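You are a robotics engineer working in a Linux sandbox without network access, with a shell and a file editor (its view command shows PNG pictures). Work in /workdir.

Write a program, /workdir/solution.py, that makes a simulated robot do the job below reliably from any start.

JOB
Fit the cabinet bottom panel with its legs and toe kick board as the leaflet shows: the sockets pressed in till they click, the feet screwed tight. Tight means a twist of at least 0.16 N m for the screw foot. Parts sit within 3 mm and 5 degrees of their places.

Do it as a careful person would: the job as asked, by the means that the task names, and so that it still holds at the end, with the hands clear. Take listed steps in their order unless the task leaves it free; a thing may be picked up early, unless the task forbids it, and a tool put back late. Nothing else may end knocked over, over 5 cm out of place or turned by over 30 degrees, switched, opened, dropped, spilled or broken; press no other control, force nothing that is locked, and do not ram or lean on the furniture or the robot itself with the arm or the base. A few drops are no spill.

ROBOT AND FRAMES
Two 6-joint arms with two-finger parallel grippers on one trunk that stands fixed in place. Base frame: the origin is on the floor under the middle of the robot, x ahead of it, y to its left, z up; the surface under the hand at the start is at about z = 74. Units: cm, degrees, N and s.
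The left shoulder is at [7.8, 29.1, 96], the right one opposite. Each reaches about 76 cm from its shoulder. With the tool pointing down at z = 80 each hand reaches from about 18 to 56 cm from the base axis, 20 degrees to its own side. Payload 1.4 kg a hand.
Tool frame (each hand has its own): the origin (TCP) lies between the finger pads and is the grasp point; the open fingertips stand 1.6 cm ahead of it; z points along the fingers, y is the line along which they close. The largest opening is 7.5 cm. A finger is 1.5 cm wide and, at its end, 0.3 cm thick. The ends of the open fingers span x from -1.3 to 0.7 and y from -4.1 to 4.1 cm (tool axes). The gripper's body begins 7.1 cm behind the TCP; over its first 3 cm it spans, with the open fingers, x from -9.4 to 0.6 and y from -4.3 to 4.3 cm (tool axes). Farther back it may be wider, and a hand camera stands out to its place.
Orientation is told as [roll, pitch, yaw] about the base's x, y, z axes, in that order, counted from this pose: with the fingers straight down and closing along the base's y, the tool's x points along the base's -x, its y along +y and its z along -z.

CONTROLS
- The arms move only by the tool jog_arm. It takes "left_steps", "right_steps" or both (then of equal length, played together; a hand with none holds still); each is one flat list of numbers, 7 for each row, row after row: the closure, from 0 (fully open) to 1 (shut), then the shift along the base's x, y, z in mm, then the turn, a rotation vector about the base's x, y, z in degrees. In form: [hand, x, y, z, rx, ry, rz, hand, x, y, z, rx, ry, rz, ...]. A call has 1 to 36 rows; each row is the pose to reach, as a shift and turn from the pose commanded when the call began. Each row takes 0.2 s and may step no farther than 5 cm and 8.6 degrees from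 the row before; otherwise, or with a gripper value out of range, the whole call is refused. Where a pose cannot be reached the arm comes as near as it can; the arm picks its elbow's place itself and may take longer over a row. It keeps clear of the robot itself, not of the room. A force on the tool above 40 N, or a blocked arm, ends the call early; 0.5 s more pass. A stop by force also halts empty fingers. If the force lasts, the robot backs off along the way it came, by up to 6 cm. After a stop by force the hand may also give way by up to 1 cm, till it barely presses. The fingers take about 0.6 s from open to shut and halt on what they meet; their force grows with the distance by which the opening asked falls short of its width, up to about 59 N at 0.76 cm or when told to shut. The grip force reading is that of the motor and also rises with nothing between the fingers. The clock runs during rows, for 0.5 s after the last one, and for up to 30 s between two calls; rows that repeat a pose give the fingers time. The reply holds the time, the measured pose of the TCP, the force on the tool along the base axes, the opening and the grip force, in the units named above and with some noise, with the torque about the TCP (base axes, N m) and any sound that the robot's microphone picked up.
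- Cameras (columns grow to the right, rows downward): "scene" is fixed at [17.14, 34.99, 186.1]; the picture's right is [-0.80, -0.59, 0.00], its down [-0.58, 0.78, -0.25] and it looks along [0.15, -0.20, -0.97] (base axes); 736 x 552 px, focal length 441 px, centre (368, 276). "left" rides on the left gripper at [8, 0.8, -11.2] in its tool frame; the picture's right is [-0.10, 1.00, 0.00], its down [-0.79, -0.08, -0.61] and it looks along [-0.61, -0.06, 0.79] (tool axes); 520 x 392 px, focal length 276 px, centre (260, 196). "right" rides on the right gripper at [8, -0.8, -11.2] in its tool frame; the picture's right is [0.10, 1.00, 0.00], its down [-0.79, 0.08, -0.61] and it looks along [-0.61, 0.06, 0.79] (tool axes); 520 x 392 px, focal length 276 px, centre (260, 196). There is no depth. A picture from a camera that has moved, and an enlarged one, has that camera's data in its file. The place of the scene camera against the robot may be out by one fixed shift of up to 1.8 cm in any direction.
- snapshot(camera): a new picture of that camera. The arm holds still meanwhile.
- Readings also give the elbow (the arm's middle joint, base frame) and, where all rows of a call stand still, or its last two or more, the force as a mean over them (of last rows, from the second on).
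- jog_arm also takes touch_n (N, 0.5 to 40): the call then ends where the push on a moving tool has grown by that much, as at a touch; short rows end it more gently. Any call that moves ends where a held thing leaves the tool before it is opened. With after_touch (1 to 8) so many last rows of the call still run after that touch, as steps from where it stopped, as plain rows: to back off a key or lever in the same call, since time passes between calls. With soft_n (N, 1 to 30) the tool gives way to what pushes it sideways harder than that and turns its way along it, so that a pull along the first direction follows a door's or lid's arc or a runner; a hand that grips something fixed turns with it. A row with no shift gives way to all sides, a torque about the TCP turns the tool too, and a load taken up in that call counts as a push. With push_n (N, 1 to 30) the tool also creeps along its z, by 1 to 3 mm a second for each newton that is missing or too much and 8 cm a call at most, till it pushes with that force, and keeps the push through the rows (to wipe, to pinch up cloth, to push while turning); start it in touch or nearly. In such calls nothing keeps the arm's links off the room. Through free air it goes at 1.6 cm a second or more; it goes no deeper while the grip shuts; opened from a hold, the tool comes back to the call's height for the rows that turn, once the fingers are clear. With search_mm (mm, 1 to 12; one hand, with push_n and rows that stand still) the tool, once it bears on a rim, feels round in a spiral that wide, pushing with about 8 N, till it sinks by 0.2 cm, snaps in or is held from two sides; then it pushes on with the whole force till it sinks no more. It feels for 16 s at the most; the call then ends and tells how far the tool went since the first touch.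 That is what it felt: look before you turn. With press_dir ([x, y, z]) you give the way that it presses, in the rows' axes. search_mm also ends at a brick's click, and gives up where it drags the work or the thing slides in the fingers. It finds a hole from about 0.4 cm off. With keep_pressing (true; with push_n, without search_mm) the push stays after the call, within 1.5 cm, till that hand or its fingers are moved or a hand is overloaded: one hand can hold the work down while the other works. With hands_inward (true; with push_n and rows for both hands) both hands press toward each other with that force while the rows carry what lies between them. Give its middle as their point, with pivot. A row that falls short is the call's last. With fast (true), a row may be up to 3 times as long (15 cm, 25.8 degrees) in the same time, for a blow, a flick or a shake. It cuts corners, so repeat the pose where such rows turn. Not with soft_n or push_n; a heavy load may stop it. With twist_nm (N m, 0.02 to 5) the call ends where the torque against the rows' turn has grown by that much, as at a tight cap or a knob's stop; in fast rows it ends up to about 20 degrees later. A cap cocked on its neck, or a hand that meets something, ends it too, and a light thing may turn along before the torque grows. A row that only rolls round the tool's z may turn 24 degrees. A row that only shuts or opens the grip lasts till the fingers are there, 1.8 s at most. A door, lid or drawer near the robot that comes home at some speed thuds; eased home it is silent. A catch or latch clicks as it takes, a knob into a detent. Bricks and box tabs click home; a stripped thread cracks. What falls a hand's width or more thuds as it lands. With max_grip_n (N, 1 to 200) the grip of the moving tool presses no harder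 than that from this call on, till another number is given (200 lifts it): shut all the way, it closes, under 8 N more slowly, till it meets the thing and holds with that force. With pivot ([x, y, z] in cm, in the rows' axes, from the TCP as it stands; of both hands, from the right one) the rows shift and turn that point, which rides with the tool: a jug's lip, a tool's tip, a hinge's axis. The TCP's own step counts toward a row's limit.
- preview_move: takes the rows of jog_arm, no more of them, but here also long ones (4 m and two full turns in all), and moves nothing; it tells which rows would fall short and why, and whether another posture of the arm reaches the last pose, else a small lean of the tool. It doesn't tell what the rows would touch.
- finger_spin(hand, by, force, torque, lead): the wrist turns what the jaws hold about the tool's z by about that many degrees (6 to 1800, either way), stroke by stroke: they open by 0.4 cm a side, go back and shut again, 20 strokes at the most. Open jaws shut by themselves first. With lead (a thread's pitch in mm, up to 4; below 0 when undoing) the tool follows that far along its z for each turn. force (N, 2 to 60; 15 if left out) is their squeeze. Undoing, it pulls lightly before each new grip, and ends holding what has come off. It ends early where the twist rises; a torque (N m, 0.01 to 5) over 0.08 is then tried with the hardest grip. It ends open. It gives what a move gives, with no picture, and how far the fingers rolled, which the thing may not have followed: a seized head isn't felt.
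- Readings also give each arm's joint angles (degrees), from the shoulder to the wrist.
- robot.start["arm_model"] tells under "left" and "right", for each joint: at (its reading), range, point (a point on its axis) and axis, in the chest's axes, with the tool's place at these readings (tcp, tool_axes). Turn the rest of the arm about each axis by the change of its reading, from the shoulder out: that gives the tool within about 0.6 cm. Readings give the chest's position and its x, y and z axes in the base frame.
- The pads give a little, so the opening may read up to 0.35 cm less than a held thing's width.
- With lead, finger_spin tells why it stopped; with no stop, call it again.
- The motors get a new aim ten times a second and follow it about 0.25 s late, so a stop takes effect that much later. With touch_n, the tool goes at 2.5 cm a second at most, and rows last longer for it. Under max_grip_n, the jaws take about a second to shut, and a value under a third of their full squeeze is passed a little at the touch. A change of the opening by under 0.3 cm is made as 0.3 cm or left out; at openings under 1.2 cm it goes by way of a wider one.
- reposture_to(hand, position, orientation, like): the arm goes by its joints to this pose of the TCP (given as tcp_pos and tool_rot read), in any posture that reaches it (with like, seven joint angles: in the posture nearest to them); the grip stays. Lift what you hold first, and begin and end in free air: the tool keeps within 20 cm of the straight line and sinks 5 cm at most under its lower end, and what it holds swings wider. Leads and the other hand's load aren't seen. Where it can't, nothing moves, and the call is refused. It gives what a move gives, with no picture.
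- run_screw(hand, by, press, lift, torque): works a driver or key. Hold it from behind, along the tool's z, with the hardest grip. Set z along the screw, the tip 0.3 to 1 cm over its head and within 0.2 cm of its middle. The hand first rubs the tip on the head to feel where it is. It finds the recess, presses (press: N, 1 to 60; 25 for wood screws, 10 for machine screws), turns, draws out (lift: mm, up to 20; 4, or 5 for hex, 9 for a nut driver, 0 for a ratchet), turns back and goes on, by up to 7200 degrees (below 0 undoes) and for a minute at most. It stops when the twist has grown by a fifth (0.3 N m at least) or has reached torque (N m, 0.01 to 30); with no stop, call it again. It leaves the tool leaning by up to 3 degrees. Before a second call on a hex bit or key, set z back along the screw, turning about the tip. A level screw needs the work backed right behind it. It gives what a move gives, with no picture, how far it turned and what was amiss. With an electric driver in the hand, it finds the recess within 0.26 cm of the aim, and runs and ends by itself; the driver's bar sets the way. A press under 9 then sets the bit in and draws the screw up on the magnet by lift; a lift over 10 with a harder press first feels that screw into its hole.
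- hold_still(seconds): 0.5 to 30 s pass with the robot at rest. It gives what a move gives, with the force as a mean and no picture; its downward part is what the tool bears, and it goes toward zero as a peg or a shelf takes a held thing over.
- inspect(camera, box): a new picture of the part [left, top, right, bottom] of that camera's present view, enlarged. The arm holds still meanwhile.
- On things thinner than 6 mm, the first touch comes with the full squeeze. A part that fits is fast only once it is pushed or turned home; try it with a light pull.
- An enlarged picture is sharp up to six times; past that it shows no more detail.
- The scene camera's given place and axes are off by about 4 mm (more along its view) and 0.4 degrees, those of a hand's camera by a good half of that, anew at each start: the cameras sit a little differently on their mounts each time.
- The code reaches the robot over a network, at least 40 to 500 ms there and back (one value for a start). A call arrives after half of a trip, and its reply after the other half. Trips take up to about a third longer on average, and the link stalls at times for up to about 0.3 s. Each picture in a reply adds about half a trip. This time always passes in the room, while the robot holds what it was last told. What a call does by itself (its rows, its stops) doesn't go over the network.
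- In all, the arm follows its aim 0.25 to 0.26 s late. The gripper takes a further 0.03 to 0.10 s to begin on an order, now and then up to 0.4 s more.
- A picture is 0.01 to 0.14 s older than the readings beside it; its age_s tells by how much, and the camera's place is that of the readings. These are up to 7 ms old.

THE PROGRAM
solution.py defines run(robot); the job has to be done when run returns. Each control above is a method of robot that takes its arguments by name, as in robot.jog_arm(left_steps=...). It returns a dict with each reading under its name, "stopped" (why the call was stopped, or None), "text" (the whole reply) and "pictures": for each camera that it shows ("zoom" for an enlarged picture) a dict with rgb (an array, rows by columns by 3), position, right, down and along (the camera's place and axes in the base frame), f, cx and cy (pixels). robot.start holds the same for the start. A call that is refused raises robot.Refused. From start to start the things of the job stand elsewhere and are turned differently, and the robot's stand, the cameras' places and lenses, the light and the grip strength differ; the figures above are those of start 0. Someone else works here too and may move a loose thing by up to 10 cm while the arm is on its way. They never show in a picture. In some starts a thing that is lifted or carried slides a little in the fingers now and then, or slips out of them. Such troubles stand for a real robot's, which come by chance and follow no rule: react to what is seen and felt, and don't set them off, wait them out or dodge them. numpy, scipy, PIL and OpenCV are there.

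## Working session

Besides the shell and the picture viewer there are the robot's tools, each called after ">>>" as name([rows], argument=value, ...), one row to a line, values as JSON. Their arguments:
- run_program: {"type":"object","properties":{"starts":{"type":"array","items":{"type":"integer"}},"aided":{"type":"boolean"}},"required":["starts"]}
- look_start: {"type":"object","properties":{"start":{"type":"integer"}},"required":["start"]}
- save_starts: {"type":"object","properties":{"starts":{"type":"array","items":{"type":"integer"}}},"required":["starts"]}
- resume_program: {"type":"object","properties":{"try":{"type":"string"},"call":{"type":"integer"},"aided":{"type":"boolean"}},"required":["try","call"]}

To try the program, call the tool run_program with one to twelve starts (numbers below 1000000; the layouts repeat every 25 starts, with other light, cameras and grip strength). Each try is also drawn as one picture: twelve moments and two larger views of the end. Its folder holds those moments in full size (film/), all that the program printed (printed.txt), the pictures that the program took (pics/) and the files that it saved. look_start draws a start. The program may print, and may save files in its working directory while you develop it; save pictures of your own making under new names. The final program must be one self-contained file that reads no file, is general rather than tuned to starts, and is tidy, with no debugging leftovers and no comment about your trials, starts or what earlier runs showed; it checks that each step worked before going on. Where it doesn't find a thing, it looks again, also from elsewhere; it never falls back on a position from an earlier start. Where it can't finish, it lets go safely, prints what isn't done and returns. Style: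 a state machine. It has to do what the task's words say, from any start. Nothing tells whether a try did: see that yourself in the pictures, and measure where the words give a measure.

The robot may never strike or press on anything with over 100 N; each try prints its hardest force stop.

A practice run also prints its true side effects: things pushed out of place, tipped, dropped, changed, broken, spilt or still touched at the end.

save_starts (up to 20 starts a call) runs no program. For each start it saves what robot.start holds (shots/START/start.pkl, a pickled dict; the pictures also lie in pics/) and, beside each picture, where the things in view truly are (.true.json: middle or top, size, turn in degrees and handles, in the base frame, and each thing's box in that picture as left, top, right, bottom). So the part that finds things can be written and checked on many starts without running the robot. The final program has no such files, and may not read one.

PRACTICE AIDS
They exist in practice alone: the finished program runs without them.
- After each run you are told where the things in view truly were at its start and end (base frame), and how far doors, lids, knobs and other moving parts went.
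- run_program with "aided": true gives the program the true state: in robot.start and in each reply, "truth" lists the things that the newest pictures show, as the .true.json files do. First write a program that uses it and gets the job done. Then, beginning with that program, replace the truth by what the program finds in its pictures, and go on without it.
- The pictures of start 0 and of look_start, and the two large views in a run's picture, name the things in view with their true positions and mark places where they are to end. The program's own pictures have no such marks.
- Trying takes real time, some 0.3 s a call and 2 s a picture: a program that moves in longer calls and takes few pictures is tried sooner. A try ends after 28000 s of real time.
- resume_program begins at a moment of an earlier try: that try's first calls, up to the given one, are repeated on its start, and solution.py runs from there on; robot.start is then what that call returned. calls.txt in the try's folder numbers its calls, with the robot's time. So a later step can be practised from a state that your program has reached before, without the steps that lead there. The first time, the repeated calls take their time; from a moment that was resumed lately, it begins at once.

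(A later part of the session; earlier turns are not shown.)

```bash
cd /workdir && wc -l src/*.py dev/*.py dev/*.sh && cat src/70_job.py
```

```text
    18 src/00_head.py
    76 src/10_geometry.py
    94 src/20_shapes.py
    77 src/25_parts.py
   184 src/30_vision.py
   258 src/40_arm.py
   242 src/50_plan.py
   145 src/60_survey.py
   288 src/65_world.py
   203 src/68_grip.py
   730 src/70_job.py
   112 dev/base0.py
    60 dev/cal1.py
    31 dev/cal2.py
     7 dev/data.py
   105 dev/dbg.py
    42 dev/dims.py
    15 dev/dims2.py
    29 dev/dims3.py
    24 dev/e1.py
    30 dev/e2.py
    33 dev/e3.py
    18 dev/e4.py
    16 dev/e5.py
     7 dev/ed.py
    21 dev/exp_land.py
    15 dev/fing.py
    11 dev/fr.py
    10 dev/fr2.py
    33 dev/guard.py
    20 dev/kin0.py
    27 dev/lib.py
    28 dev/log.py
    26 dev/m_panel.py
    74 dev/mock.py
     9 dev/t1.py
    10 dev/t_ik.py
    85 dev/x0.py
    39 dev/x1.py
    19 dev/x2.py
    31 dev/x3.py
    11 dev/x4.py
    35 dev/x5.py
     3 dev/bseg.sh
     3 dev/mk.sh
     3 dev/seg.sh
  3357 total


# ---------------------------------------------------------------- the job

State = Enum('State', 'FIND_PANEL CALIBRATE SURVEY CHOOSE READ_TENON MEASURE_BOARD APPROACH GRASP CARRY SET_DOWN '
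                      'LINE_UP ENTER PRESS_HOME VERIFY SCREW COMB HANG TRUE_BOARD VERIFY_BOARD RECOVER FINISH DONE')
STEPS = ([(kind, station) for kind in (SOCKETS, LEGS) for station in range(4)] + [(CLIPS, 2), (CLIPS, 3)]
         + [(FEET, station) for station in range(4)] + [(BOARDS, 2)])
UNDERNEATH = {'leg': 'socket', 'clip': 'leg', 'foot': 'leg'}
MOST_SETBACKS, MOST_STATES, MOST_SEARCHES, MOST_ENTRIES = 25, 1200, 3, 6
TIGHT_TWIST = 0.4


class Job:
    """The state machine: each state is a method that returns the next state."""

    def __init__(self, robot):
        self.robot, self.scene = robot, SceneCamera(robot)
        self.arms = [Arm(robot, 'left'), Arm(robot, 'right')]
        self.world, self.steps, self.calibrated = None, list(STEPS), []
        self.arm, self.part, self.move, self.grip = self.arms[0], None, None, None
        self.searches, self.entries, self.setbacks, self.trouble = 0, 0, 0, ''
        self.lost_at, self.views = None, []

    def run(self, state=State.FIND_PANEL):
        for count in itertools.count():
            debug('==', state.name, self.steps[:1] and (self.steps[0][0].name, self.steps[0][1]))
            checkpoint(self, state)
            if state is State.DONE:
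                return
            if count == MOST_STATES:
                state = self.give_up('it takes too many tries')
            try:
                state = getattr(self, state.name.lower())()
            except (Setback, self.robot.Refused) as trouble:
                debug('SETBACK', trouble)
                self.setbacks += 1
                if state is State.FINISH:
                    self.report()
                    return
                state = State.RECOVER if self.setbacks < MOST_SETBACKS else self.give_up(str(trouble))

    def give_up(self, reason):
        self.trouble = reason
        return State.FINISH

    def report(self):
        for kind, station in self.steps:
            print(f'Not done: {kind.name}' + ('' if kind is BOARDS else f' at station {station + 1}'))
        print(f'Gave up: {self.trouble}' if self.steps else 'All parts are fitted.')

    # ---- getting about

    def obstacles(self):
        return self.world.obstacles(self.grip and self.grip.part)

    def park(self, arm):
        if not arm.parked:
            arm.open_to(FULL_OPENING)
            travel(arm, arm.parking, self.obstacles())
            arm.parked = True

    def use(self, arm):
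        """One arm works at a time."""
        self.park(self.arms[1 - self.arms.index(arm)])
        self.arm = arm

    def look_at(self, point, distances=(34, 40), slant=20, bearing=None, across=np.zeros(3)):
        """A hand camera's view of a point, about slant degrees off the vertical; None if neither hand gets there.

        bearing: the side from which to look.  across: a direction that is to lie along the picture's width.
        """
        for arm in sorted(self.calibrated, key=lambda arm: -arm.side * point[1] - 10 * (arm is self.arm)):
            tools = viewpoints(arm, point, distances, self.obstacles(), TABLE_Z + 16)
            if len(tools):
                cameras, joints = tools @ camera_in_tool(arm.side), arm.joints_near(tools)
                rays = cameras[:, :3, 3] - point
                wanted = UP if bearing is None else (rot_about('z', bearing) @ rot_about('y', slant))[:, 2]
                costs = (np.maximum(np.degrees(np.arccos(0.9999 * unit(rays) @ wanted)), slant * (bearing is None)) - norm(rays) / 2
                         + abs(joints - arm.joints).max(1) / 5 + abs(joints[:, 5]) / 8 - 200 * abs(cameras[:, :3, 0] @ across))
                self.use(arm)
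                arm.open_to(FULL_OPENING)
                travel(arm, tools[costs.argmin()], self.obstacles())
                return arm.look()
        return None

    def scene_view(self, point):
        """The scene camera's enlarged view round a point, with the arms marked as hiding things."""
        view = self.scene.zoom(point, 44)
        for arm in self.arms:
            arm.mark_in(view)
        return view

    def see_panel(self, view):
        """The panel's pose as this view has it, or None; the world follows if it has moved."""
        world = self.world
        things = world.things(self.grip and self.grip.part) + ([(self.part.kind.shape, self.grip.frame)] if self.grip else [])
        hidden = view.mask(things, 3)
        found = fit(view, PANEL, world.panel, [0.3, 0.3, 0.2, 0.25, 0.25, 0.5], hidden, 0.7)
        if found.support < 0.6:
            guess, _ = best_match(view, PANEL, turned(PANEL, world.panel, range(-12, 13, 3)), 10, hidden)
            wide = fit(view, PANEL, upright(guess, PANEL_Z), [1, 1, 0.2, 0.25, 0.25, 3], hidden, 1.2)
            found = wide if wide.support > found.support + 0.15 else found
        debug('  panel', step_between(world.panel, found.frame), '%.2f %.2f %.2f' % found[2:])
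        keep('panel', view, [(PANEL, found.frame)], hidden)
        if found.support < 0.35:
            return None
        world.place_panel(found.frame)
        return found.frame

    def see_board(self, view, guess):
        """The board's pose near its seat, as this view has it against the panel; None if it doesn't show."""
        if self.see_panel(view) is None:
            return None
        hidden = self.world.hiding(view, BOARD, guess, self.part)
        start, _ = best_match(view, BOARD, [guess @ pose([along, 0, 0]) for along in sorted(np.arange(-9, 9.1, 0.5), key=abs)], 0.7, hidden)
        found = fit(view, BOARD, start, [1, 0.5, 0.03, 0.2, 0.2, 1.5], hidden, 0.7, guess[:3, :3])
        debug('  board', step_between(guess, found.frame), '%.2f %.2f %.2f' % found[2:], step_between(self.world.seats(BOARDS, 2)[0], found.frame), truth_all(self))
        keep('board', view, [(BOARD, found.frame), (PANEL, self.world.panel)], hidden)
        return found.frame if shows_there(found, BOARDS) and found.support > 0.5 else None

    def clip_turn(self, view, clip, station):
        """By how much the clip at a station is turned off the front."""
        seat, angles = self.world.seats(CLIPS, station)[0], np.arange(-60, 61, 3)
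        hidden = self.world.hiding(view, CLIP, seat, clip)
        scores = [match(view, CLIP, seat @ turn('z', angle), 0, hidden)[0] - abs(angle) / 2000 for angle in angles]
        found = fit(view, CLIP, seat @ turn('z', angles[np.argmax(scores)]), [0.1, 0.1, 0.05, 0.2, 0.2, 3], hidden, 0.3)
        keep('turn', view, [(CLIP, found.frame)], hidden)
        debug('  turn', angles[np.argmax(scores)], '%.1f' % wrapped(yaw_of(found.frame) - yaw_of(seat)), '%.2f %.2f' % (max(scores), max(scores) - scores[20]))
        return wrapped(yaw_of(found.frame) - yaw_of(seat))

    def lose(self, part, view=None):
        if part in self.world.loose:
            self.world.loose.remove(part)
        self.world.missed.append(part)
        self.lost_at, self.views = part.middle, [view] if view else []
        return State.SURVEY

    # ---- finding out where things are

    def find_panel(self):
        for attempt in range(4):
            for arm in self.arms:
                arm.reposture(joints_for(arm.side, turn('z', 8 * attempt * arm.side) @ arm.parking))
                arm.parked = True
            panel = self.scene.find_panel()
            if panel is not None:
                self.world = World(panel)
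                return State.CALIBRATE
        return self.give_up('the panel is not to be seen')

    def calibrate(self):
        for arm in self.arms:
            if arm not in self.calibrated:
                self.use(arm)
                if not calibrate(arm, self.world.panel, self.obstacles()):
                    self.world = None
                    raise Setback(f'the {arm.name} camera does not find the panel')
                self.calibrated.append(arm)
        return State.SURVEY

    def survey(self):
        """Looks over the table till all things are found, beginning where the last one was lost."""
        world, first = self.world, self.world.fixtures[1][0] is UNSEEN
        points = [world.panel[:3, 3] + [x, side * y, 0] for side in (-1, 1) for x, y in ((-12, 17), (12, 17), (12, 41), (-12, 41))]
        views, self.views = self.views, []
        if first:
            views = [view for view in map(self.look_at, points) if view]
            for arm in self.arms:
                self.park(arm)
            views.append(self.scene.look())
            world.find_table(views)
            world.find_leaflet(views[-1])
            world.update(views)
        start = world.panel[:3, 3] if self.lost_at is None else self.lost_at
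        points += [start] * 2 + [world.panel[:3, 3] + [x, y, 0] for x, y in ((-18, 0), (17, 0), (0, 28), (0, -28), (0, 54), (0, -54))]
        for count, point in enumerate(sorted(points, key=lambda point: norm(point - start))):
            if not any(world.missing(kind) for kind, _ in self.steps):
                break
            view = self.look_at(point, (26, 32), 25 + 8 * self.searches, 100 * self.searches + 180 * count + 90)
            if view:
                views = views[-5:] + [view]
                self.see_panel(view)
                if len(views) > 1:
                    world.update(views)
        self.searches = self.searches + 1 if any(world.missing(kind) for kind, _ in self.steps) else 0
        self.lost_at = None
        show_world(self, views)
        return State.CHOOSE

    def read_tenon(self):
        """Finds how a standing leg's tenon is turned, from its holder or from the side."""
        part, world = self.part, self.world
        if part.sunk and world.parts(HOLDERS[0]):
            part.frame = upright(pose(part.frame[:3, 3], world.parts(HOLDERS[0])[0].frame[:3, :3]), part.frame[2, 3])
            part.examined = True
            return State.CHOOSE
        point, choices = apply(part.frame, [0, 0, 1.5]), []
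        others = world.things(part) + world.supports()
        for arm in self.arms:
            tools = viewpoints(arm, point, (20, 25, 30, 36), self.obstacles(), TABLE_Z + 9)
            for tool, eye in zip(tools, (tools @ camera_in_tool(arm.side))[:, :3, 3]):
                slant = np.degrees(np.arccos(unit(eye - point)[2]))
                choices.append((max(52 - slant, 0) + abs(arm.joints_near(tool) - arm.joints).max() / 10 + norm(eye - point) / 5
                                + 8 * (arm is not self.move.arm) + 20 * sum(norm(eye - tried) < 12 for tried in part.read_from), arm, tool, eye))
        sights = apply(part.frame, [[x, y, 0.3] for x, y in rectangle(1.8, 1.8)] + [[0, 0, 5]])
        for _, arm, tool, eye in sorted(choices, key=lambda choice: choice[0]):
            if not any(shape.blocks(apply(inv(at), eye), apply(inv(at), sights), norm(sights - eye) - 0.5).any() for shape, at in others):
                self.use(arm)
                arm.open_to(FULL_OPENING)
                travel(arm, tool, self.obstacles())
                view = arm.look()
                view = arm.zoom(view, part.middle, 11)
                found = read_tenon(view, part.frame, world.hiding(view, LEG, part.frame, part))
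                debug('  tenon', step_between(part.frame, found.frame), yaw_of(found.frame), '%.2f %.2f %.2f' % found[2:], truth_of(self, part))
                keep('tenon', view, [(LEG, found.frame)])
                if found.score < 0.35:
                    return self.lose(part, view)
                part.frame = upright(found.frame, part.frame[2, 3]) if lean_of(found.frame) < 4 else found.frame
                part.read_from.append(eye)
                part.examined = found.support > 0.6 or len(part.read_from) > 2
                return State.CHOOSE
        part.read_from.append(point)
        return State.CHOOSE

    def measure_board(self):
        """Finds the board's ends and the side with the brackets, from above."""
        part, world, tries = self.part, self.world, len(self.part.read_from)
        bearing = yaw_of(part.frame) + 180 * tries + 90 if tries else None
        view = self.look_at(part.middle + 4 * UP, (28, 33, 38), 12 * bool(tries), bearing, part.frame[:3, 0]) or self.scene_view(part.middle)
        hidden = world.hiding(view, BOARD, part.frame, part)
        guess, _ = best_match(view, BOARD, turned(BOARD, part.frame, range(-6, 7, 2)), 6, hidden)
        found = fit(view, BOARD, guess, [1, 1, 0.5, 0.2, 0.2, 8], hidden, 0.8)
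        debug('  measure', step_between(part.frame, found.frame), '%.2f %.2f %.2f' % found[2:], apply(found.frame, BOARD.middle), truth_of(self, part))
        keep('measure', view, [(BOARD, found.frame)], hidden)
        if not shows_there(found, BOARDS):
            return self.lose(part, view)
        part.frame = upright(found.frame, max(found.frame[2, 3], TABLE_Z))
        part.frame, plain = world.facing([view], part)
        debug('  yaw %.1f' % yaw_of(part.frame))
        part.read_from.append(view.eye)
        part.examined = (plain > 0.5 and found.cover > 0.85) or tries > 1
        if part.examined and not part.set_downs:
            world.lumps.append((LUMP, upright(part.frame, TABLE_Z)))
        return State.CHOOSE

    # ---- moving a part

    def choose(self):
        """Decides which part is moved next, with which hand, and where to."""
        if not self.steps:
            return State.FINISH
        world, (kind, station) = self.world, self.steps[0]
        if (kind.name, station) in world.fitted:
            self.part = world.fitted[kind.name, station]
            return State.SCREW
        if not world.parts(kind):
            return State.SURVEY if self.searches < MOST_SEARCHES else self.give_up(f'no {kind.name} is to be found')
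        choice = (kind is LEGS and self.rescue()) or world.best_move(self.arms, world.parts(kind), world.seats(kind, station))
        choice = choice or self.clear_way(world.parts(kind))
        if not choice:
            self.searches += 1
< truncated lines 311-480 >
...part.kind.shape, self.grip.frame)], 3)
        found = fit(view, shape, guess, [0.15, 0.15, 0.03, 1.5, 1.5, 0.2] if under.kind is LEGS else [0.15, 0.15, 0.03, 0.2, 0.2, 1], hidden, 0.4)
        shift = (apply(found.frame, shape.corners.max(0) * UP) - goal[:3, 3]) * [1, 1, 0]
        debug('  mouth', shift, step_between(guess, found.frame), '%.2f %.2f %.2f' % found[2:])
        keep('mouth', view, [(shape, found.frame), (self.part.kind.shape, self.grip.frame)], hidden)
        return shift if found.support > 0.4 else np.zeros(3)

    def enter(self):
        """Feels the part into its hole, in another manner at each try."""
        grip, kind, entry, tries = self.grip, self.part.kind, self.grip.entry, self.entries
        yaw = {'socket': 2 + tries / 2, 'leg': 6 + tries}.get(kind.name, 0)
        ways, grip.arm.heard = grip.dips(self.obstacles()), ''
        way = ways[tries // 2 % len(ways)]
        if kind is not FEET or grip.feel_rim(-1.25 * way):
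            if tries >= MOST_ENTRIES:
                raise Setback(f'the {kind.name} does not go in')
            if tries % 2:
                grip.spiral((0.9 + 0.06 * tries, 0.3), (1, 2), yaw, 33)
            elif kind is SOCKETS or (kind is FEET and not tries):
                grip.spiral((0.15 + 0.08 * tries, 0.6), (0, 3), yaw, 24)
            else:
                grip.tilt_in(way, yaw)
                if grip.offset[2] > entry.inside:
                    grip.spiral((0.6, 0.3), (2, 2), yaw, 14)
        if norm(grip.offset[:2]) < 1.0:
            grip.press(max(grip.offset[2] - 0.3, entry.touch - 1), entry.force, place=(0, 0) if kind is FEET else None)
        inside = grip.offset[2] < entry.inside and norm(grip.offset[:2]) < 0.9 and (kind is not FEET or grip.offset[2] > 0.6)
        debug('  ENTRY', kind.name, tries, '%.2f' % grip.offset[2], 'IN' if inside else 'OUT', grip.arm.heard)
        return State.PRESS_HOME if inside or (kind is SOCKETS and (tries or grip.arm.heard)) else self.draw_back()

    def draw_back(self):
        """Lifts the part off its hole for another try."""
        self.grip.press(self.grip.entry.touch + (0.8 if self.part.kind is FEET else 1.3), 0, 8)
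        self.entries += 1
        if self.entries > MOST_ENTRIES + 1:
            raise Setback(f'the {self.part.kind.name} does not go home')
        return State.LINE_UP

    def press_home(self):
        grip, kind = self.grip, self.part.kind
        if kind is SOCKETS:
            for force in (18, 23, 27, 31, 35) if grip.offset[2] < grip.entry.inside else (18, 25):
                if grip.arm.aim_known and not grip.arm.heard:
                    grip.press(grip.offset[2], force)
            if not grip.arm.heard:
                return self.draw_back()
        elif kind is not FEET:
            for force in (2, 2, 2, 2, 4, 7, 11):
                if grip.offset[2] > 0.25:
                    grip.press(max(grip.offset[2] - 2, -0.2), force)
            if grip.offset[2] > 0.45:
                if kind is LEGS:
                    grip.take_anew()
                return self.draw_back()
        if kind is CLIPS:
            self.true_clip()
        grip.let_go()
        self.grip = None
        return State.VERIFY

    def true_clip(self):
        """Turns the held clip till its eye points straight to the front."""
        grip, world = self.grip, self.world
        for _ in range(4):
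            view = grip.arm.look()
            grip.refit(view, world)
            self.see_panel(view)
            error = wrapped(yaw_of(grip.frame) - yaw_of(world.panel) - 180)
            debug('  clip error %.1f' % error, truth_of(self, grip.part, grip.frame))
            if abs(error) < 0.7:
                return
            grip.goal = grip.goal @ turn('z', -error)
            grip.press(grip.offset[2], 0.5, 2)

    def verify(self):
        """Looks whether the part sits on its seat."""
        part, world, (kind, station) = self.part, self.world, self.steps[0]
        seat, clicked = inv(world.panel) @ self.move.target, kind is SOCKETS and self.arm.heard
        raised = pose(1.25 * UP * (kind is FEET))
        for bearing in (None, 90, -90):
            view = self.arm.look() if bearing is None else self.look_at(part.middle, (26, 32), 45, bearing)
            if view:
                self.see_panel(view)
                part.frame, part.sunk = world.panel @ seat @ raised, bool(kind.sunk)
                askew = self.clip_turn(view, part, station) if kind is CLIPS else 0
                part.frame = part.frame @ turn('z', askew)
                score, weight = world.evidence([view], part.shape, part.frame, part)
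                debug('  verify %.2f %.2f' % (score, weight), part.middle, truth_of(self, part))
                keep('verify', view, [(kind.shape, part.frame)])
                if score > 0.45 and 3.5 < abs(askew) < 30 and bearing is None and part.failures < 2:
                    part.failures, part.seated = part.failures + 1, True
                    return State.GRASP
                if clicked or score > 0.45:
                    world.loose.remove(part)
                    world.fitted[kind.name, station] = part
                    if kind is not FEET:
                        self.steps.pop(0)
                    return State.CHOOSE
        return self.lose(part)

    def screw(self):
        """Turns a foot in, stroke by stroke, and tightens it."""
        part, world, (kind, station) = self.part, self.world, self.steps[0]
        arm, grips = choose_stroke(self.arms, part.frame, world.obstacles(part))
        if not arm:
            choice = self.clear_way([part])
            if not choice:
                return self.give_up('there is no room to turn a foot')
            self.part, self.move = choice
            return State.APPROACH
        hold, point = FEET.holds[0], part.frame[:3, 3]
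        self.use(arm)
        arm.open_to(hold.width + hold.play)
        travel(arm, backed_off(part.frame @ grips[0]), self.obstacles())
        view = arm.look()
        self.see_panel(view)
        hidden = world.hiding(view, part.shape, part.frame, part)
        found = fit(view, part.shape, part.frame, [0.3, 0.3, 0.2, 1, 1, 0.1], hidden, 0.6)
        debug('  stroke', arm.name, 7.5 * (len(grips) - 1), 'tilt %.0f' % lean_of(grips[0] @ turn('x', 180)), step_between(part.frame, found.frame), '%.2f %.2f %.2f' % found[2:])
        keep('foot', view, [(FOOT, found.frame)], hidden)
        foot = shifted(part.frame, (found.frame[:3, 3] - part.frame[:3, 3]) * [0.5, 0.5, 0] * (found.support > 0.5))
        lowest = world.seats(kind, station)[0][2, 3]

        def aims(tools, force):
            return [arm.aim_for(foot @ tool, -force * UP, foot[:3, 3]) for tool in tools]

        arm.line(backed_off(foot @ grips[0], 0.5), foot @ grips[0])
        free_twist, turns = 0.1, 0.0
        while turns < 9:
            arm.work_fingers(0)
            if not grips_something(arm, hold):
                raise Setback('the fingers missed the foot')
            stopped = arm.play(aims(grips[1:], 3), twist_nm=0.25)
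            reached = int(np.argmin([norm(step_between(foot @ grip, arm.tool)[3:]) for grip in grips]))
            turns += reached * 7.5 / 360
            debug('  turned %.2f' % turns, 'twist', arm.twist, step_between(foot @ grips[reached], arm.tool), 'F %.1f' % arm.pressing(), arm.width, stopped and stopped[:60])
            if stopped and self.tighten(foot, max(TIGHT_TWIST, free_twist + 0.28)):
                arm.work_fingers(hold.width + hold.play)
                arm.line(backed_off(arm.tool))
                part.frame = shifted(part.frame, (lowest - part.frame[2, 3]) * UP)
                self.steps.pop(0)
                return State.CHOOSE
            free_twist = free_twist if stopped else arm.twist
            part.frame = shifted(part.frame, -min(0.2 * reached * 7.5 / 360, part.frame[2, 3] - lowest) * UP)
            foot[2, 3] = part.frame[2, 3]
            arm.open_to(6.0)
            arm.play(aims([grips[reached]] * 2, 0))
            if arm.play(aims(grips[reached::-2], 0) + aims(grips[:1], 0), fast=True):
                raise Setback('the hand was stopped on its way round the foot')
            arm.settle()
        del world.fitted[kind.name, station]
        world.loose.append(part)
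        raise Setback('the foot does not get tight')

    def tighten(self, foot, twist):
        """Turns the held foot on by single degrees; whether the twist has come up."""
        arm = self.arm
        tool, point = arm.tool, pose(foot[:3, 3])
        for angle in range(1, 22):
            arm.play([arm.aim_for(point @ turn('z', -angle) @ inv(point) @ tool, -min(4 * angle, 8) * UP, foot[:3, 3])])
            debug('  tighten', angle, arm.twist, 'F %.1f' % arm.pressing(), step_between(tool, arm.tool))
            if arm.twist >= twist:
                arm.play([arm.joints_at(arm.tool)] * 2)
                return True
        return False

    # ---- hanging the board

    def follow_board(self):
        """Takes from the scene camera how the board lies in the fingers, since the hand's camera sees neither end."""
        grip = self.grip
        frame = self.see_board(self.scene_view(self.world.panel[:3, 3] + 4 * UP), grip.frame)
        if frame is not None:
            grip.held = inv(self.arm.tool) @ frame
        grip.goal = self.world.seats(BOARDS, 2)[0]

    def comb(self):
        """Strokes both clips parallel with the board's pins, from one side and then from the other."""
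        grip, sweep = self.grip, BOARDS.sweep
        self.arm.settle()
        grip.move_by([sweep, 0.2, 2.6])
        self.follow_board()
        grip.move_by([sweep, 0.4, 2.4], [sweep, 0.4, 0.6])
        grip.stand_level()
        self.follow_board()
        grip.move_by([sweep, 0.4, 0.6], [PIN_GAP - 0.2, 0, 0.6])
        eyes = grip.place[0] - PIN_GAP
        grip.move_by([2, 0, 0.6], [2, 0, 2.4], [-sweep, 0, 2.4], [-sweep, 0.4, 0.6], [eyes + 0.3 - PIN_GAP, 0, 0.6])
        return State.HANG

    def hang(self):
        """Sets the pins on the inner rims of the eyes and draws them outward till they drop in."""
        grip, entry = self.grip, self.grip.entry
        eyes = grip.place[0] + PIN_GAP
        inward, low = 0.15 + 0.1 * (self.entries % 4), entry.touch - 0.6
        grip.move_by([eyes - 2, 0, 0.6], [eyes - 2, 0, 2.6], [eyes, inward, 2.6], [eyes, inward, 2.1], [eyes, inward, 1.7])
        debug('  over', truth_now(self))
        grip.push(np.linspace([eyes, inward, 1.7], [eyes, inward, low], 6), np.outer([0, 0, 0, 0, 0.3, 0.7], -entry.force * UP))
        if grip.place[2] > entry.inside:
            grip.push(np.linspace([eyes, inward, low], [eyes, -1.2, low], 12), np.outer(np.tile([1, 0.2], 6), -entry.force * UP))
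        if grip.place[2] < entry.inside and grip.place[1] > -0.7:
            for force in (1, 2, 2, 4):
                if grip.place[2] > 0.2:
                    grip.push(np.linspace(grip.place, [grip.place[0], 0, -0.2], 4), [-force * UP] * 4)
        debug('  HANG', self.entries, grip.place, truth_now(self))
        return State.TRUE_BOARD if grip.place[2] < 0.3 and grip.place[1] > -0.7 else self.lift_board()

    def lift_board(self):
        self.grip.move_by([*self.grip.place[:2], 2.6])
        self.entries += 1
        if self.entries > MOST_ENTRIES:
            raise Setback('the pins do not go into the eyes')
        return State.COMB

    def true_board(self):
        """Swings the board on its clips till it stands flush with the panel's ends."""
        grip = self.grip
        grip.move_by([0, 0, 0.4])
        self.follow_board()
        for _ in range(6):
            grip.push([[0, 0, 0]] * 3, np.outer([0, 0.5, 0.5], -UP))
            if norm(grip.place[:2]) < 0.12:
                break
            grip.move_by([0, 0, 0.4])
        debug('  TRUED', grip.place, grip.offset[3:], truth_now(self))
        grip.let_go()
        self.grip = None
        return State.VERIFY_BOARD

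    def verify_board(self):
        """Looks, with the hands clear, whether the board stands on its seat and both eyes lie under its pins."""
        part, world = self.part, self.world
        for arm in self.arms:
            self.park(arm)
        part.frame, view = world.seats(BOARDS, 2)[0], self.scene_view(world.panel[:3, 3] + 4 * UP)
        frame = self.see_board(view, part.frame)
        if frame is None:
            return self.lose(part)
        part.frame, part.examined = frame, True
        error = step_between(world.seats(BOARDS, 2)[0], frame)
        turns = [self.clip_turn(view, world.fitted['clip', station], station) for station in (2, 3)]
        debug('  VERIFY', error, np.array(turns), truth_all(self))
        if norm(error[:2]) < 0.2 and abs(error[5]) < 1 and max(np.abs(turns)) < 12:
            world.loose.remove(part)
            world.fitted['board', 2] = part
            self.steps.pop(0)
            return State.CHOOSE
        self.setbacks += 1
        return State.CHOOSE if self.setbacks < MOST_SETBACKS else self.give_up('the board does not stay in its place')

    # ---- after a setback, and at the end

    def recover(self):
        """Gets the hand clear; a part that it still holds is put back, one that it has lost is looked for."""
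        arm, grip, part = self.arm, self.grip, self.part
        if grip and grips_something(arm, grip.hold):
            part.failures, grip.mishaps = part.failures + 1, grip.mishaps + 1
            arm.settle()
            if grip.mishaps < 4:
                arm.line(shifted(arm.tool, LIFT * UP))
                self.redirect(direct=False)
                return State.CARRY
            if grip.mishaps < 6:
                grip.lower()
        self.grip, arm.weight = None, 0.0
        if grip:
            part.frame = grip.frame
        arm.work_fingers(min(max(arm.width, self.move.hold.width if self.move else 0) + 1.5, FULL_OPENING))
        arm.line(backed_off(arm.tool, 0.7 if arm.tool[2, 3] < TABLE_Z + 14 else 0.1))
        arm.reposture(arm.aim)
        if not self.world:
            self.calibrated = []
            return State.FIND_PANEL
        if len(self.calibrated) < 2:
            return State.CALIBRATE
        if part not in self.world.loose:
            return State.CHOOSE
        if self.move.final and norm((part.frame - self.move.target)[:2, 3]) < 2.5:
            arm.heard = ''
            return State.VERIFY_BOARD if part.kind is BOARDS else State.VERIFY
        return self.lose(part)

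    def finish(self):
        """Puts down what a hand still holds, takes the hands clear and tells what is left to do."""
        if self.grip:
            grip, self.grip.goal = self.grip, self.part.frame
            travel(grip.arm, grip.tool_for(LIFT), self.obstacles(), grip.load)
            grip.press(0, 2, 8, (0, 0))
            grip.let_go()
            self.grip = None
        if self.world:
            for arm in self.arms:
                self.park(arm)
        self.report()
        return State.DONE


def run(robot):
    Job(robot).run()
```

```bash
cd /workdir && sed -n 245,430p src/70_job.py
```

```text
        return State.CHOOSE

    # ---- moving a part

    def choose(self):
        """Decides which part is moved next, with which hand, and where to."""
        if not self.steps:
            return State.FINISH
        world, (kind, station) = self.world, self.steps[0]
        if (kind.name, station) in world.fitted:
            self.part = world.fitted[kind.name, station]
            return State.SCREW
        if not world.parts(kind):
            return State.SURVEY if self.searches < MOST_SEARCHES else self.give_up(f'no {kind.name} is to be found')
        choice = (kind is LEGS and self.rescue()) or world.best_move(self.arms, world.parts(kind), world.seats(kind, station))
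        choice = choice or self.clear_way(world.parts(kind))
        if not choice:
            self.searches += 1
            if self.searches > MOST_SEARCHES:
                return self.give_up(f'no {kind.name} can be reached')
            return [self.lose(part) for part in world.parts(kind)][0]
        self.part, self.move = choice
        debug('  move', self.part.kind.name, self.part.middle, 'lean %.0f' % lean_of(self.part.frame), self.part.sunk, self.move.arm.name, self.move.hold[:4], 'tilt %.0f cost %.1f' % (lean_of(self.part.frame @ self.move.grip @ turn('x', 180)), self.move.cost), self.move.final, self.move.target[:3, 3])
        if self.move.final and kind is LEGS and not self.part.examined:
            return State.READ_TENON
        return State.MEASURE_BOARD if self.part.kind is BOARDS and not self.part.examined else State.APPROACH

    def rescue(self):
        """A part that has to be brought forward before the legs stand in the way, and its move."""
        for part in self.world.loose:
            if part.kind.holds and not part.handy:
                part.handy = part.set_downs > 1 or not self.world.endangered(self.arms, part)
                move = not part.handy and self.world.aside(self.arms, part, self.world.obstacles(part))
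                if move:
                    return part, move
        return None

    def clear_way(self, wanted):
        """A thing that lies close to one of the wanted parts, and the move that takes it aside."""
        def gap(other):
            return min(norm(apply(other.frame, other.kind.shape.points) - part.middle).min() for part in wanted if part is not other)

        others = [other for other in self.world.loose if other.kind.holds and [other] != wanted and other.set_downs < 3]
        for other in sorted(others, key=gap):
            move = gap(other) < 14 and self.world.aside(self.arms, other, self.world.obstacles(other))
            if move:
                return other, move
        return None

    def approach(self):
        """Brings the hand before the part and makes sure that it still lies there."""
        part, move, world = self.part, self.move, self.world
        self.use(move.arm)
        move.arm.open_to(move.hold.width + move.hold.play)
        travel(move.arm, backed_off(part.frame @ move.grip), self.obstacles())
        view, before = move.arm.look(), part.frame
        hidden = world.hiding(view, part.shape, part.frame, part)
        guess, _ = best_match(view, part.shape, [before], 1.5, hidden)
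        if part.kind is BOARDS:
            guess = before @ pose([0, (inv(before) @ guess)[1, 3], 0])
            found = fit(view, BOARD, guess, [0.1, 1, 0.02, 0.5, 0.1, 4], hidden, 0.5, before[:3, :3])
        else:
            found = fit(view, part.shape, guess, ON_TABLE if lean_of(guess) % 170 < 3 else LYING, hidden)
        found = found._replace(frame=found.frame if part.kind.period else without_spin(found.frame, before))
        moved = step_between(before, found.frame)
        debug('  seen', moved, '%.2f %.2f %.2f' % found[2:], truth_of(self, part))
        keep('pick', view, [(part.shape, found.frame)], hidden)
        if found.cover > 0.2 and not shows_there(found, part.kind):
            return State.GRASP if part.confirmed else self.lose(part, view)
        part.frame = found.frame
        if norm(part.middle - apply(before, part.kind.shape.middle)) > 1.2 or norm(moved[3:]) > (3 if part.kind is BOARDS else 12):
            part.examined, part.read_from = False, []
            return State.CHOOSE
        return State.GRASP

    def grasp(self):
        part, move, arm = self.part, self.move, self.arm
        tool, seated, part.seated = part.frame @ move.grip, part.seated, False
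        arm.line(backed_off(tool, 0.5), tool)
        miss = step_between(tool, arm.tool)
        if norm(miss[:3]) < 0.8:
            arm.work_fingers(0)
        debug('  grasp', miss, arm.width, step_between(tool, arm.tool))
        if norm(miss[:3]) >= 0.8 or not grips_something(arm, move.hold):
            part.shunned.append(tool)
            raise Setback(f'the fingers missed the {part.kind.name}')
        self.grip, self.entries = Grip(move, part), 0
        if seated:
            return State.PRESS_HOME
        if move.hold.pad == PAST_TIPS:
            arm.line(self.grip.tool_for())
            return State.SET_DOWN
        arm.line(shifted(tool, LIFT * UP))
        self.grip.check()
        debug('  lifted', step_between(shifted(tool, LIFT * UP), arm.tool), 'F %.1f' % arm.pressing())
        if arm.pressing() < -3:
            raise Setback(f'the {part.kind.name} does not come free')
        part.sunk = False
        if part.kind is not BOARDS:
            self.grip.refit(arm.look(), self.world)
        return State.COMB if part.kind is BOARDS and move.final and norm(self.grip.place[:2]) < 3 else State.CARRY

    def redirect(self, direct):
        """Gives the held part a new goal: its seat (if direct), a stop, or else the place that it came from."""
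        grip, part, world, (kind, station) = self.grip, self.part, self.world, self.steps[0]
        held = self.move._replace(grip=inv(grip.held))
        if part.kind is kind:
            _, move = world.best_move(self.arms, [part], world.seats(kind, station), held, direct) or (part, None)
        else:
            move = world.aside(self.arms, part, world.obstacles(part), held)
        self.move = move or held._replace(target=part.frame, final=False)
        grip.goal = self.move.target
        debug('  replanned', self.move.final, grip.goal[:3, 3])

    def carry(self):
        """Takes the part over its goal, or to a stop if it has slid so that the hand can't work there."""
        grip, arm = self.grip, self.grip.arm
        rise = self.part.kind.rise if self.move.final else LIFT
        tools, slid = grip.tool_for()[None], step_between(self.move.grip, inv(grip.held))
        if (norm(slid[:3]) > 0.7 or norm(slid[3:]) > 8) and np.isinf(
                posture_costs(arm, tools, rise) + crowding_costs(arm, tools, [grip.hold], rise, self.obstacles())):
            self.redirect(direct=not self.part.failures)
            rise = self.part.kind.rise if self.move.final else LIFT
        tools = [shifted(grip.tool_by([self.part.kind.sweep * self.move.final, 0, 0]), (rise + more) * UP) for more in (2, 1.3, 0.6, 0)]
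        tool = next((tool for tool in tools if joint_margin(arm.joints_near(tool)) > 12), tools[-1])
        travel(arm, tool, self.obstacles(), grip.load)
        grip.check()
        debug('  arrived', step_between(tool, arm.tool), arm.joints)
        if not self.move.final:
            return State.SET_DOWN
        return State.COMB if self.part.kind is BOARDS else State.LINE_UP

    def set_down(self):
        grip, part, world = self.grip, self.part, self.world
        if part.kind is BOARDS:
            grip.move_by([0, 0, 2], [0, 0, 0.6])
            grip.stand_level()
        elif grip.hold.pad != PAST_TIPS:
            grip.refit(grip.arm.look(), world)
            grip.arm.line(grip.tool_for(0.7))
            if grip.press(-0.1, 2, 5, (0, 0)) > 0.5 and len(world.lumps) < 5 and grip.goal is not part.frame:
                world.lumps.append((LUMP, pose(apply(grip.goal, part.kind.shape.middle) * [1, 1, 0] + TABLE_Z * UP)))
                grip.arm.line(shifted(grip.arm.tool, LIFT * UP))
                self.redirect(direct=False)
                return State.CARRY
        grip.let_go()
        self.grip = None
        part.frame, part.sunk, part.examined, part.read_from, part.shunned = grip.goal, False, part.kind is BOARDS, [], []
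        part.set_downs += 1
        view = self.arm.look()
        score, _ = world.evidence([view], part.shape, part.frame, part)
        debug('  put %.2f' % score, part.middle, truth_of(self, part))
        keep('put', view, [(part.shape, part.frame)])
        return State.CHOOSE if score > 0.5 or part.kind is BOARDS else self.lose(part, view)

    # ---- fitting a part

    def line_up(self):
        """Holds the part just over its seat, as a camera sees both."""
        grip, world, (kind, station) = self.grip, self.world, self.steps[0]
        seat, hover = inv(world.panel) @ self.move.target, grip.entry.touch + 0.6
        under = world.fitted.get((UNDERNEATH.get(kind.name), station))
        grip.arm.settle()
        for look in range(3):
            view = grip.arm.look()
            grip.refit(view, world, doubtful=self.entries > 0)
            panel = self.see_panel(view)
            grip.goal = (world.panel if panel is None else panel) @ seat
            self.move = self.move._replace(target=world.panel @ seat)
            if under:
                grip.goal = shifted(grip.goal, self.mouth_shift(view, under, grip.goal))
            off = grip.offset - np.r_[hover * UP, 0, 0, 0]
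            debug('  off', off, truth_of(self, grip.part, grip.frame))
            if look and norm(off[:3]) < 0.5 and norm(off[3:]) < 3:
                break
            if norm(off[:2]) > 1.5 and off[2] < 1.5:
                grip.arm.line(shifted(grip.arm.tool, 1.5 * UP))
                return State.CARRY
            grip.arm.line(*[grip.tool_for(hover + up) for up in (0.6 * off[2], 0)[int(off[2] < 1):]])
            grip.check()
        return State.ENTER

    def mouth_shift(self, view, under, goal):
        """How far the top of the socket or leg that takes the held part lies beside the goal's axis."""
        shape = under.shape
        guess = pose(goal[:3, 3] + (under.frame[2, 3] - self.move.target[2, 3]) * UP, under.frame[:3, :3])
```

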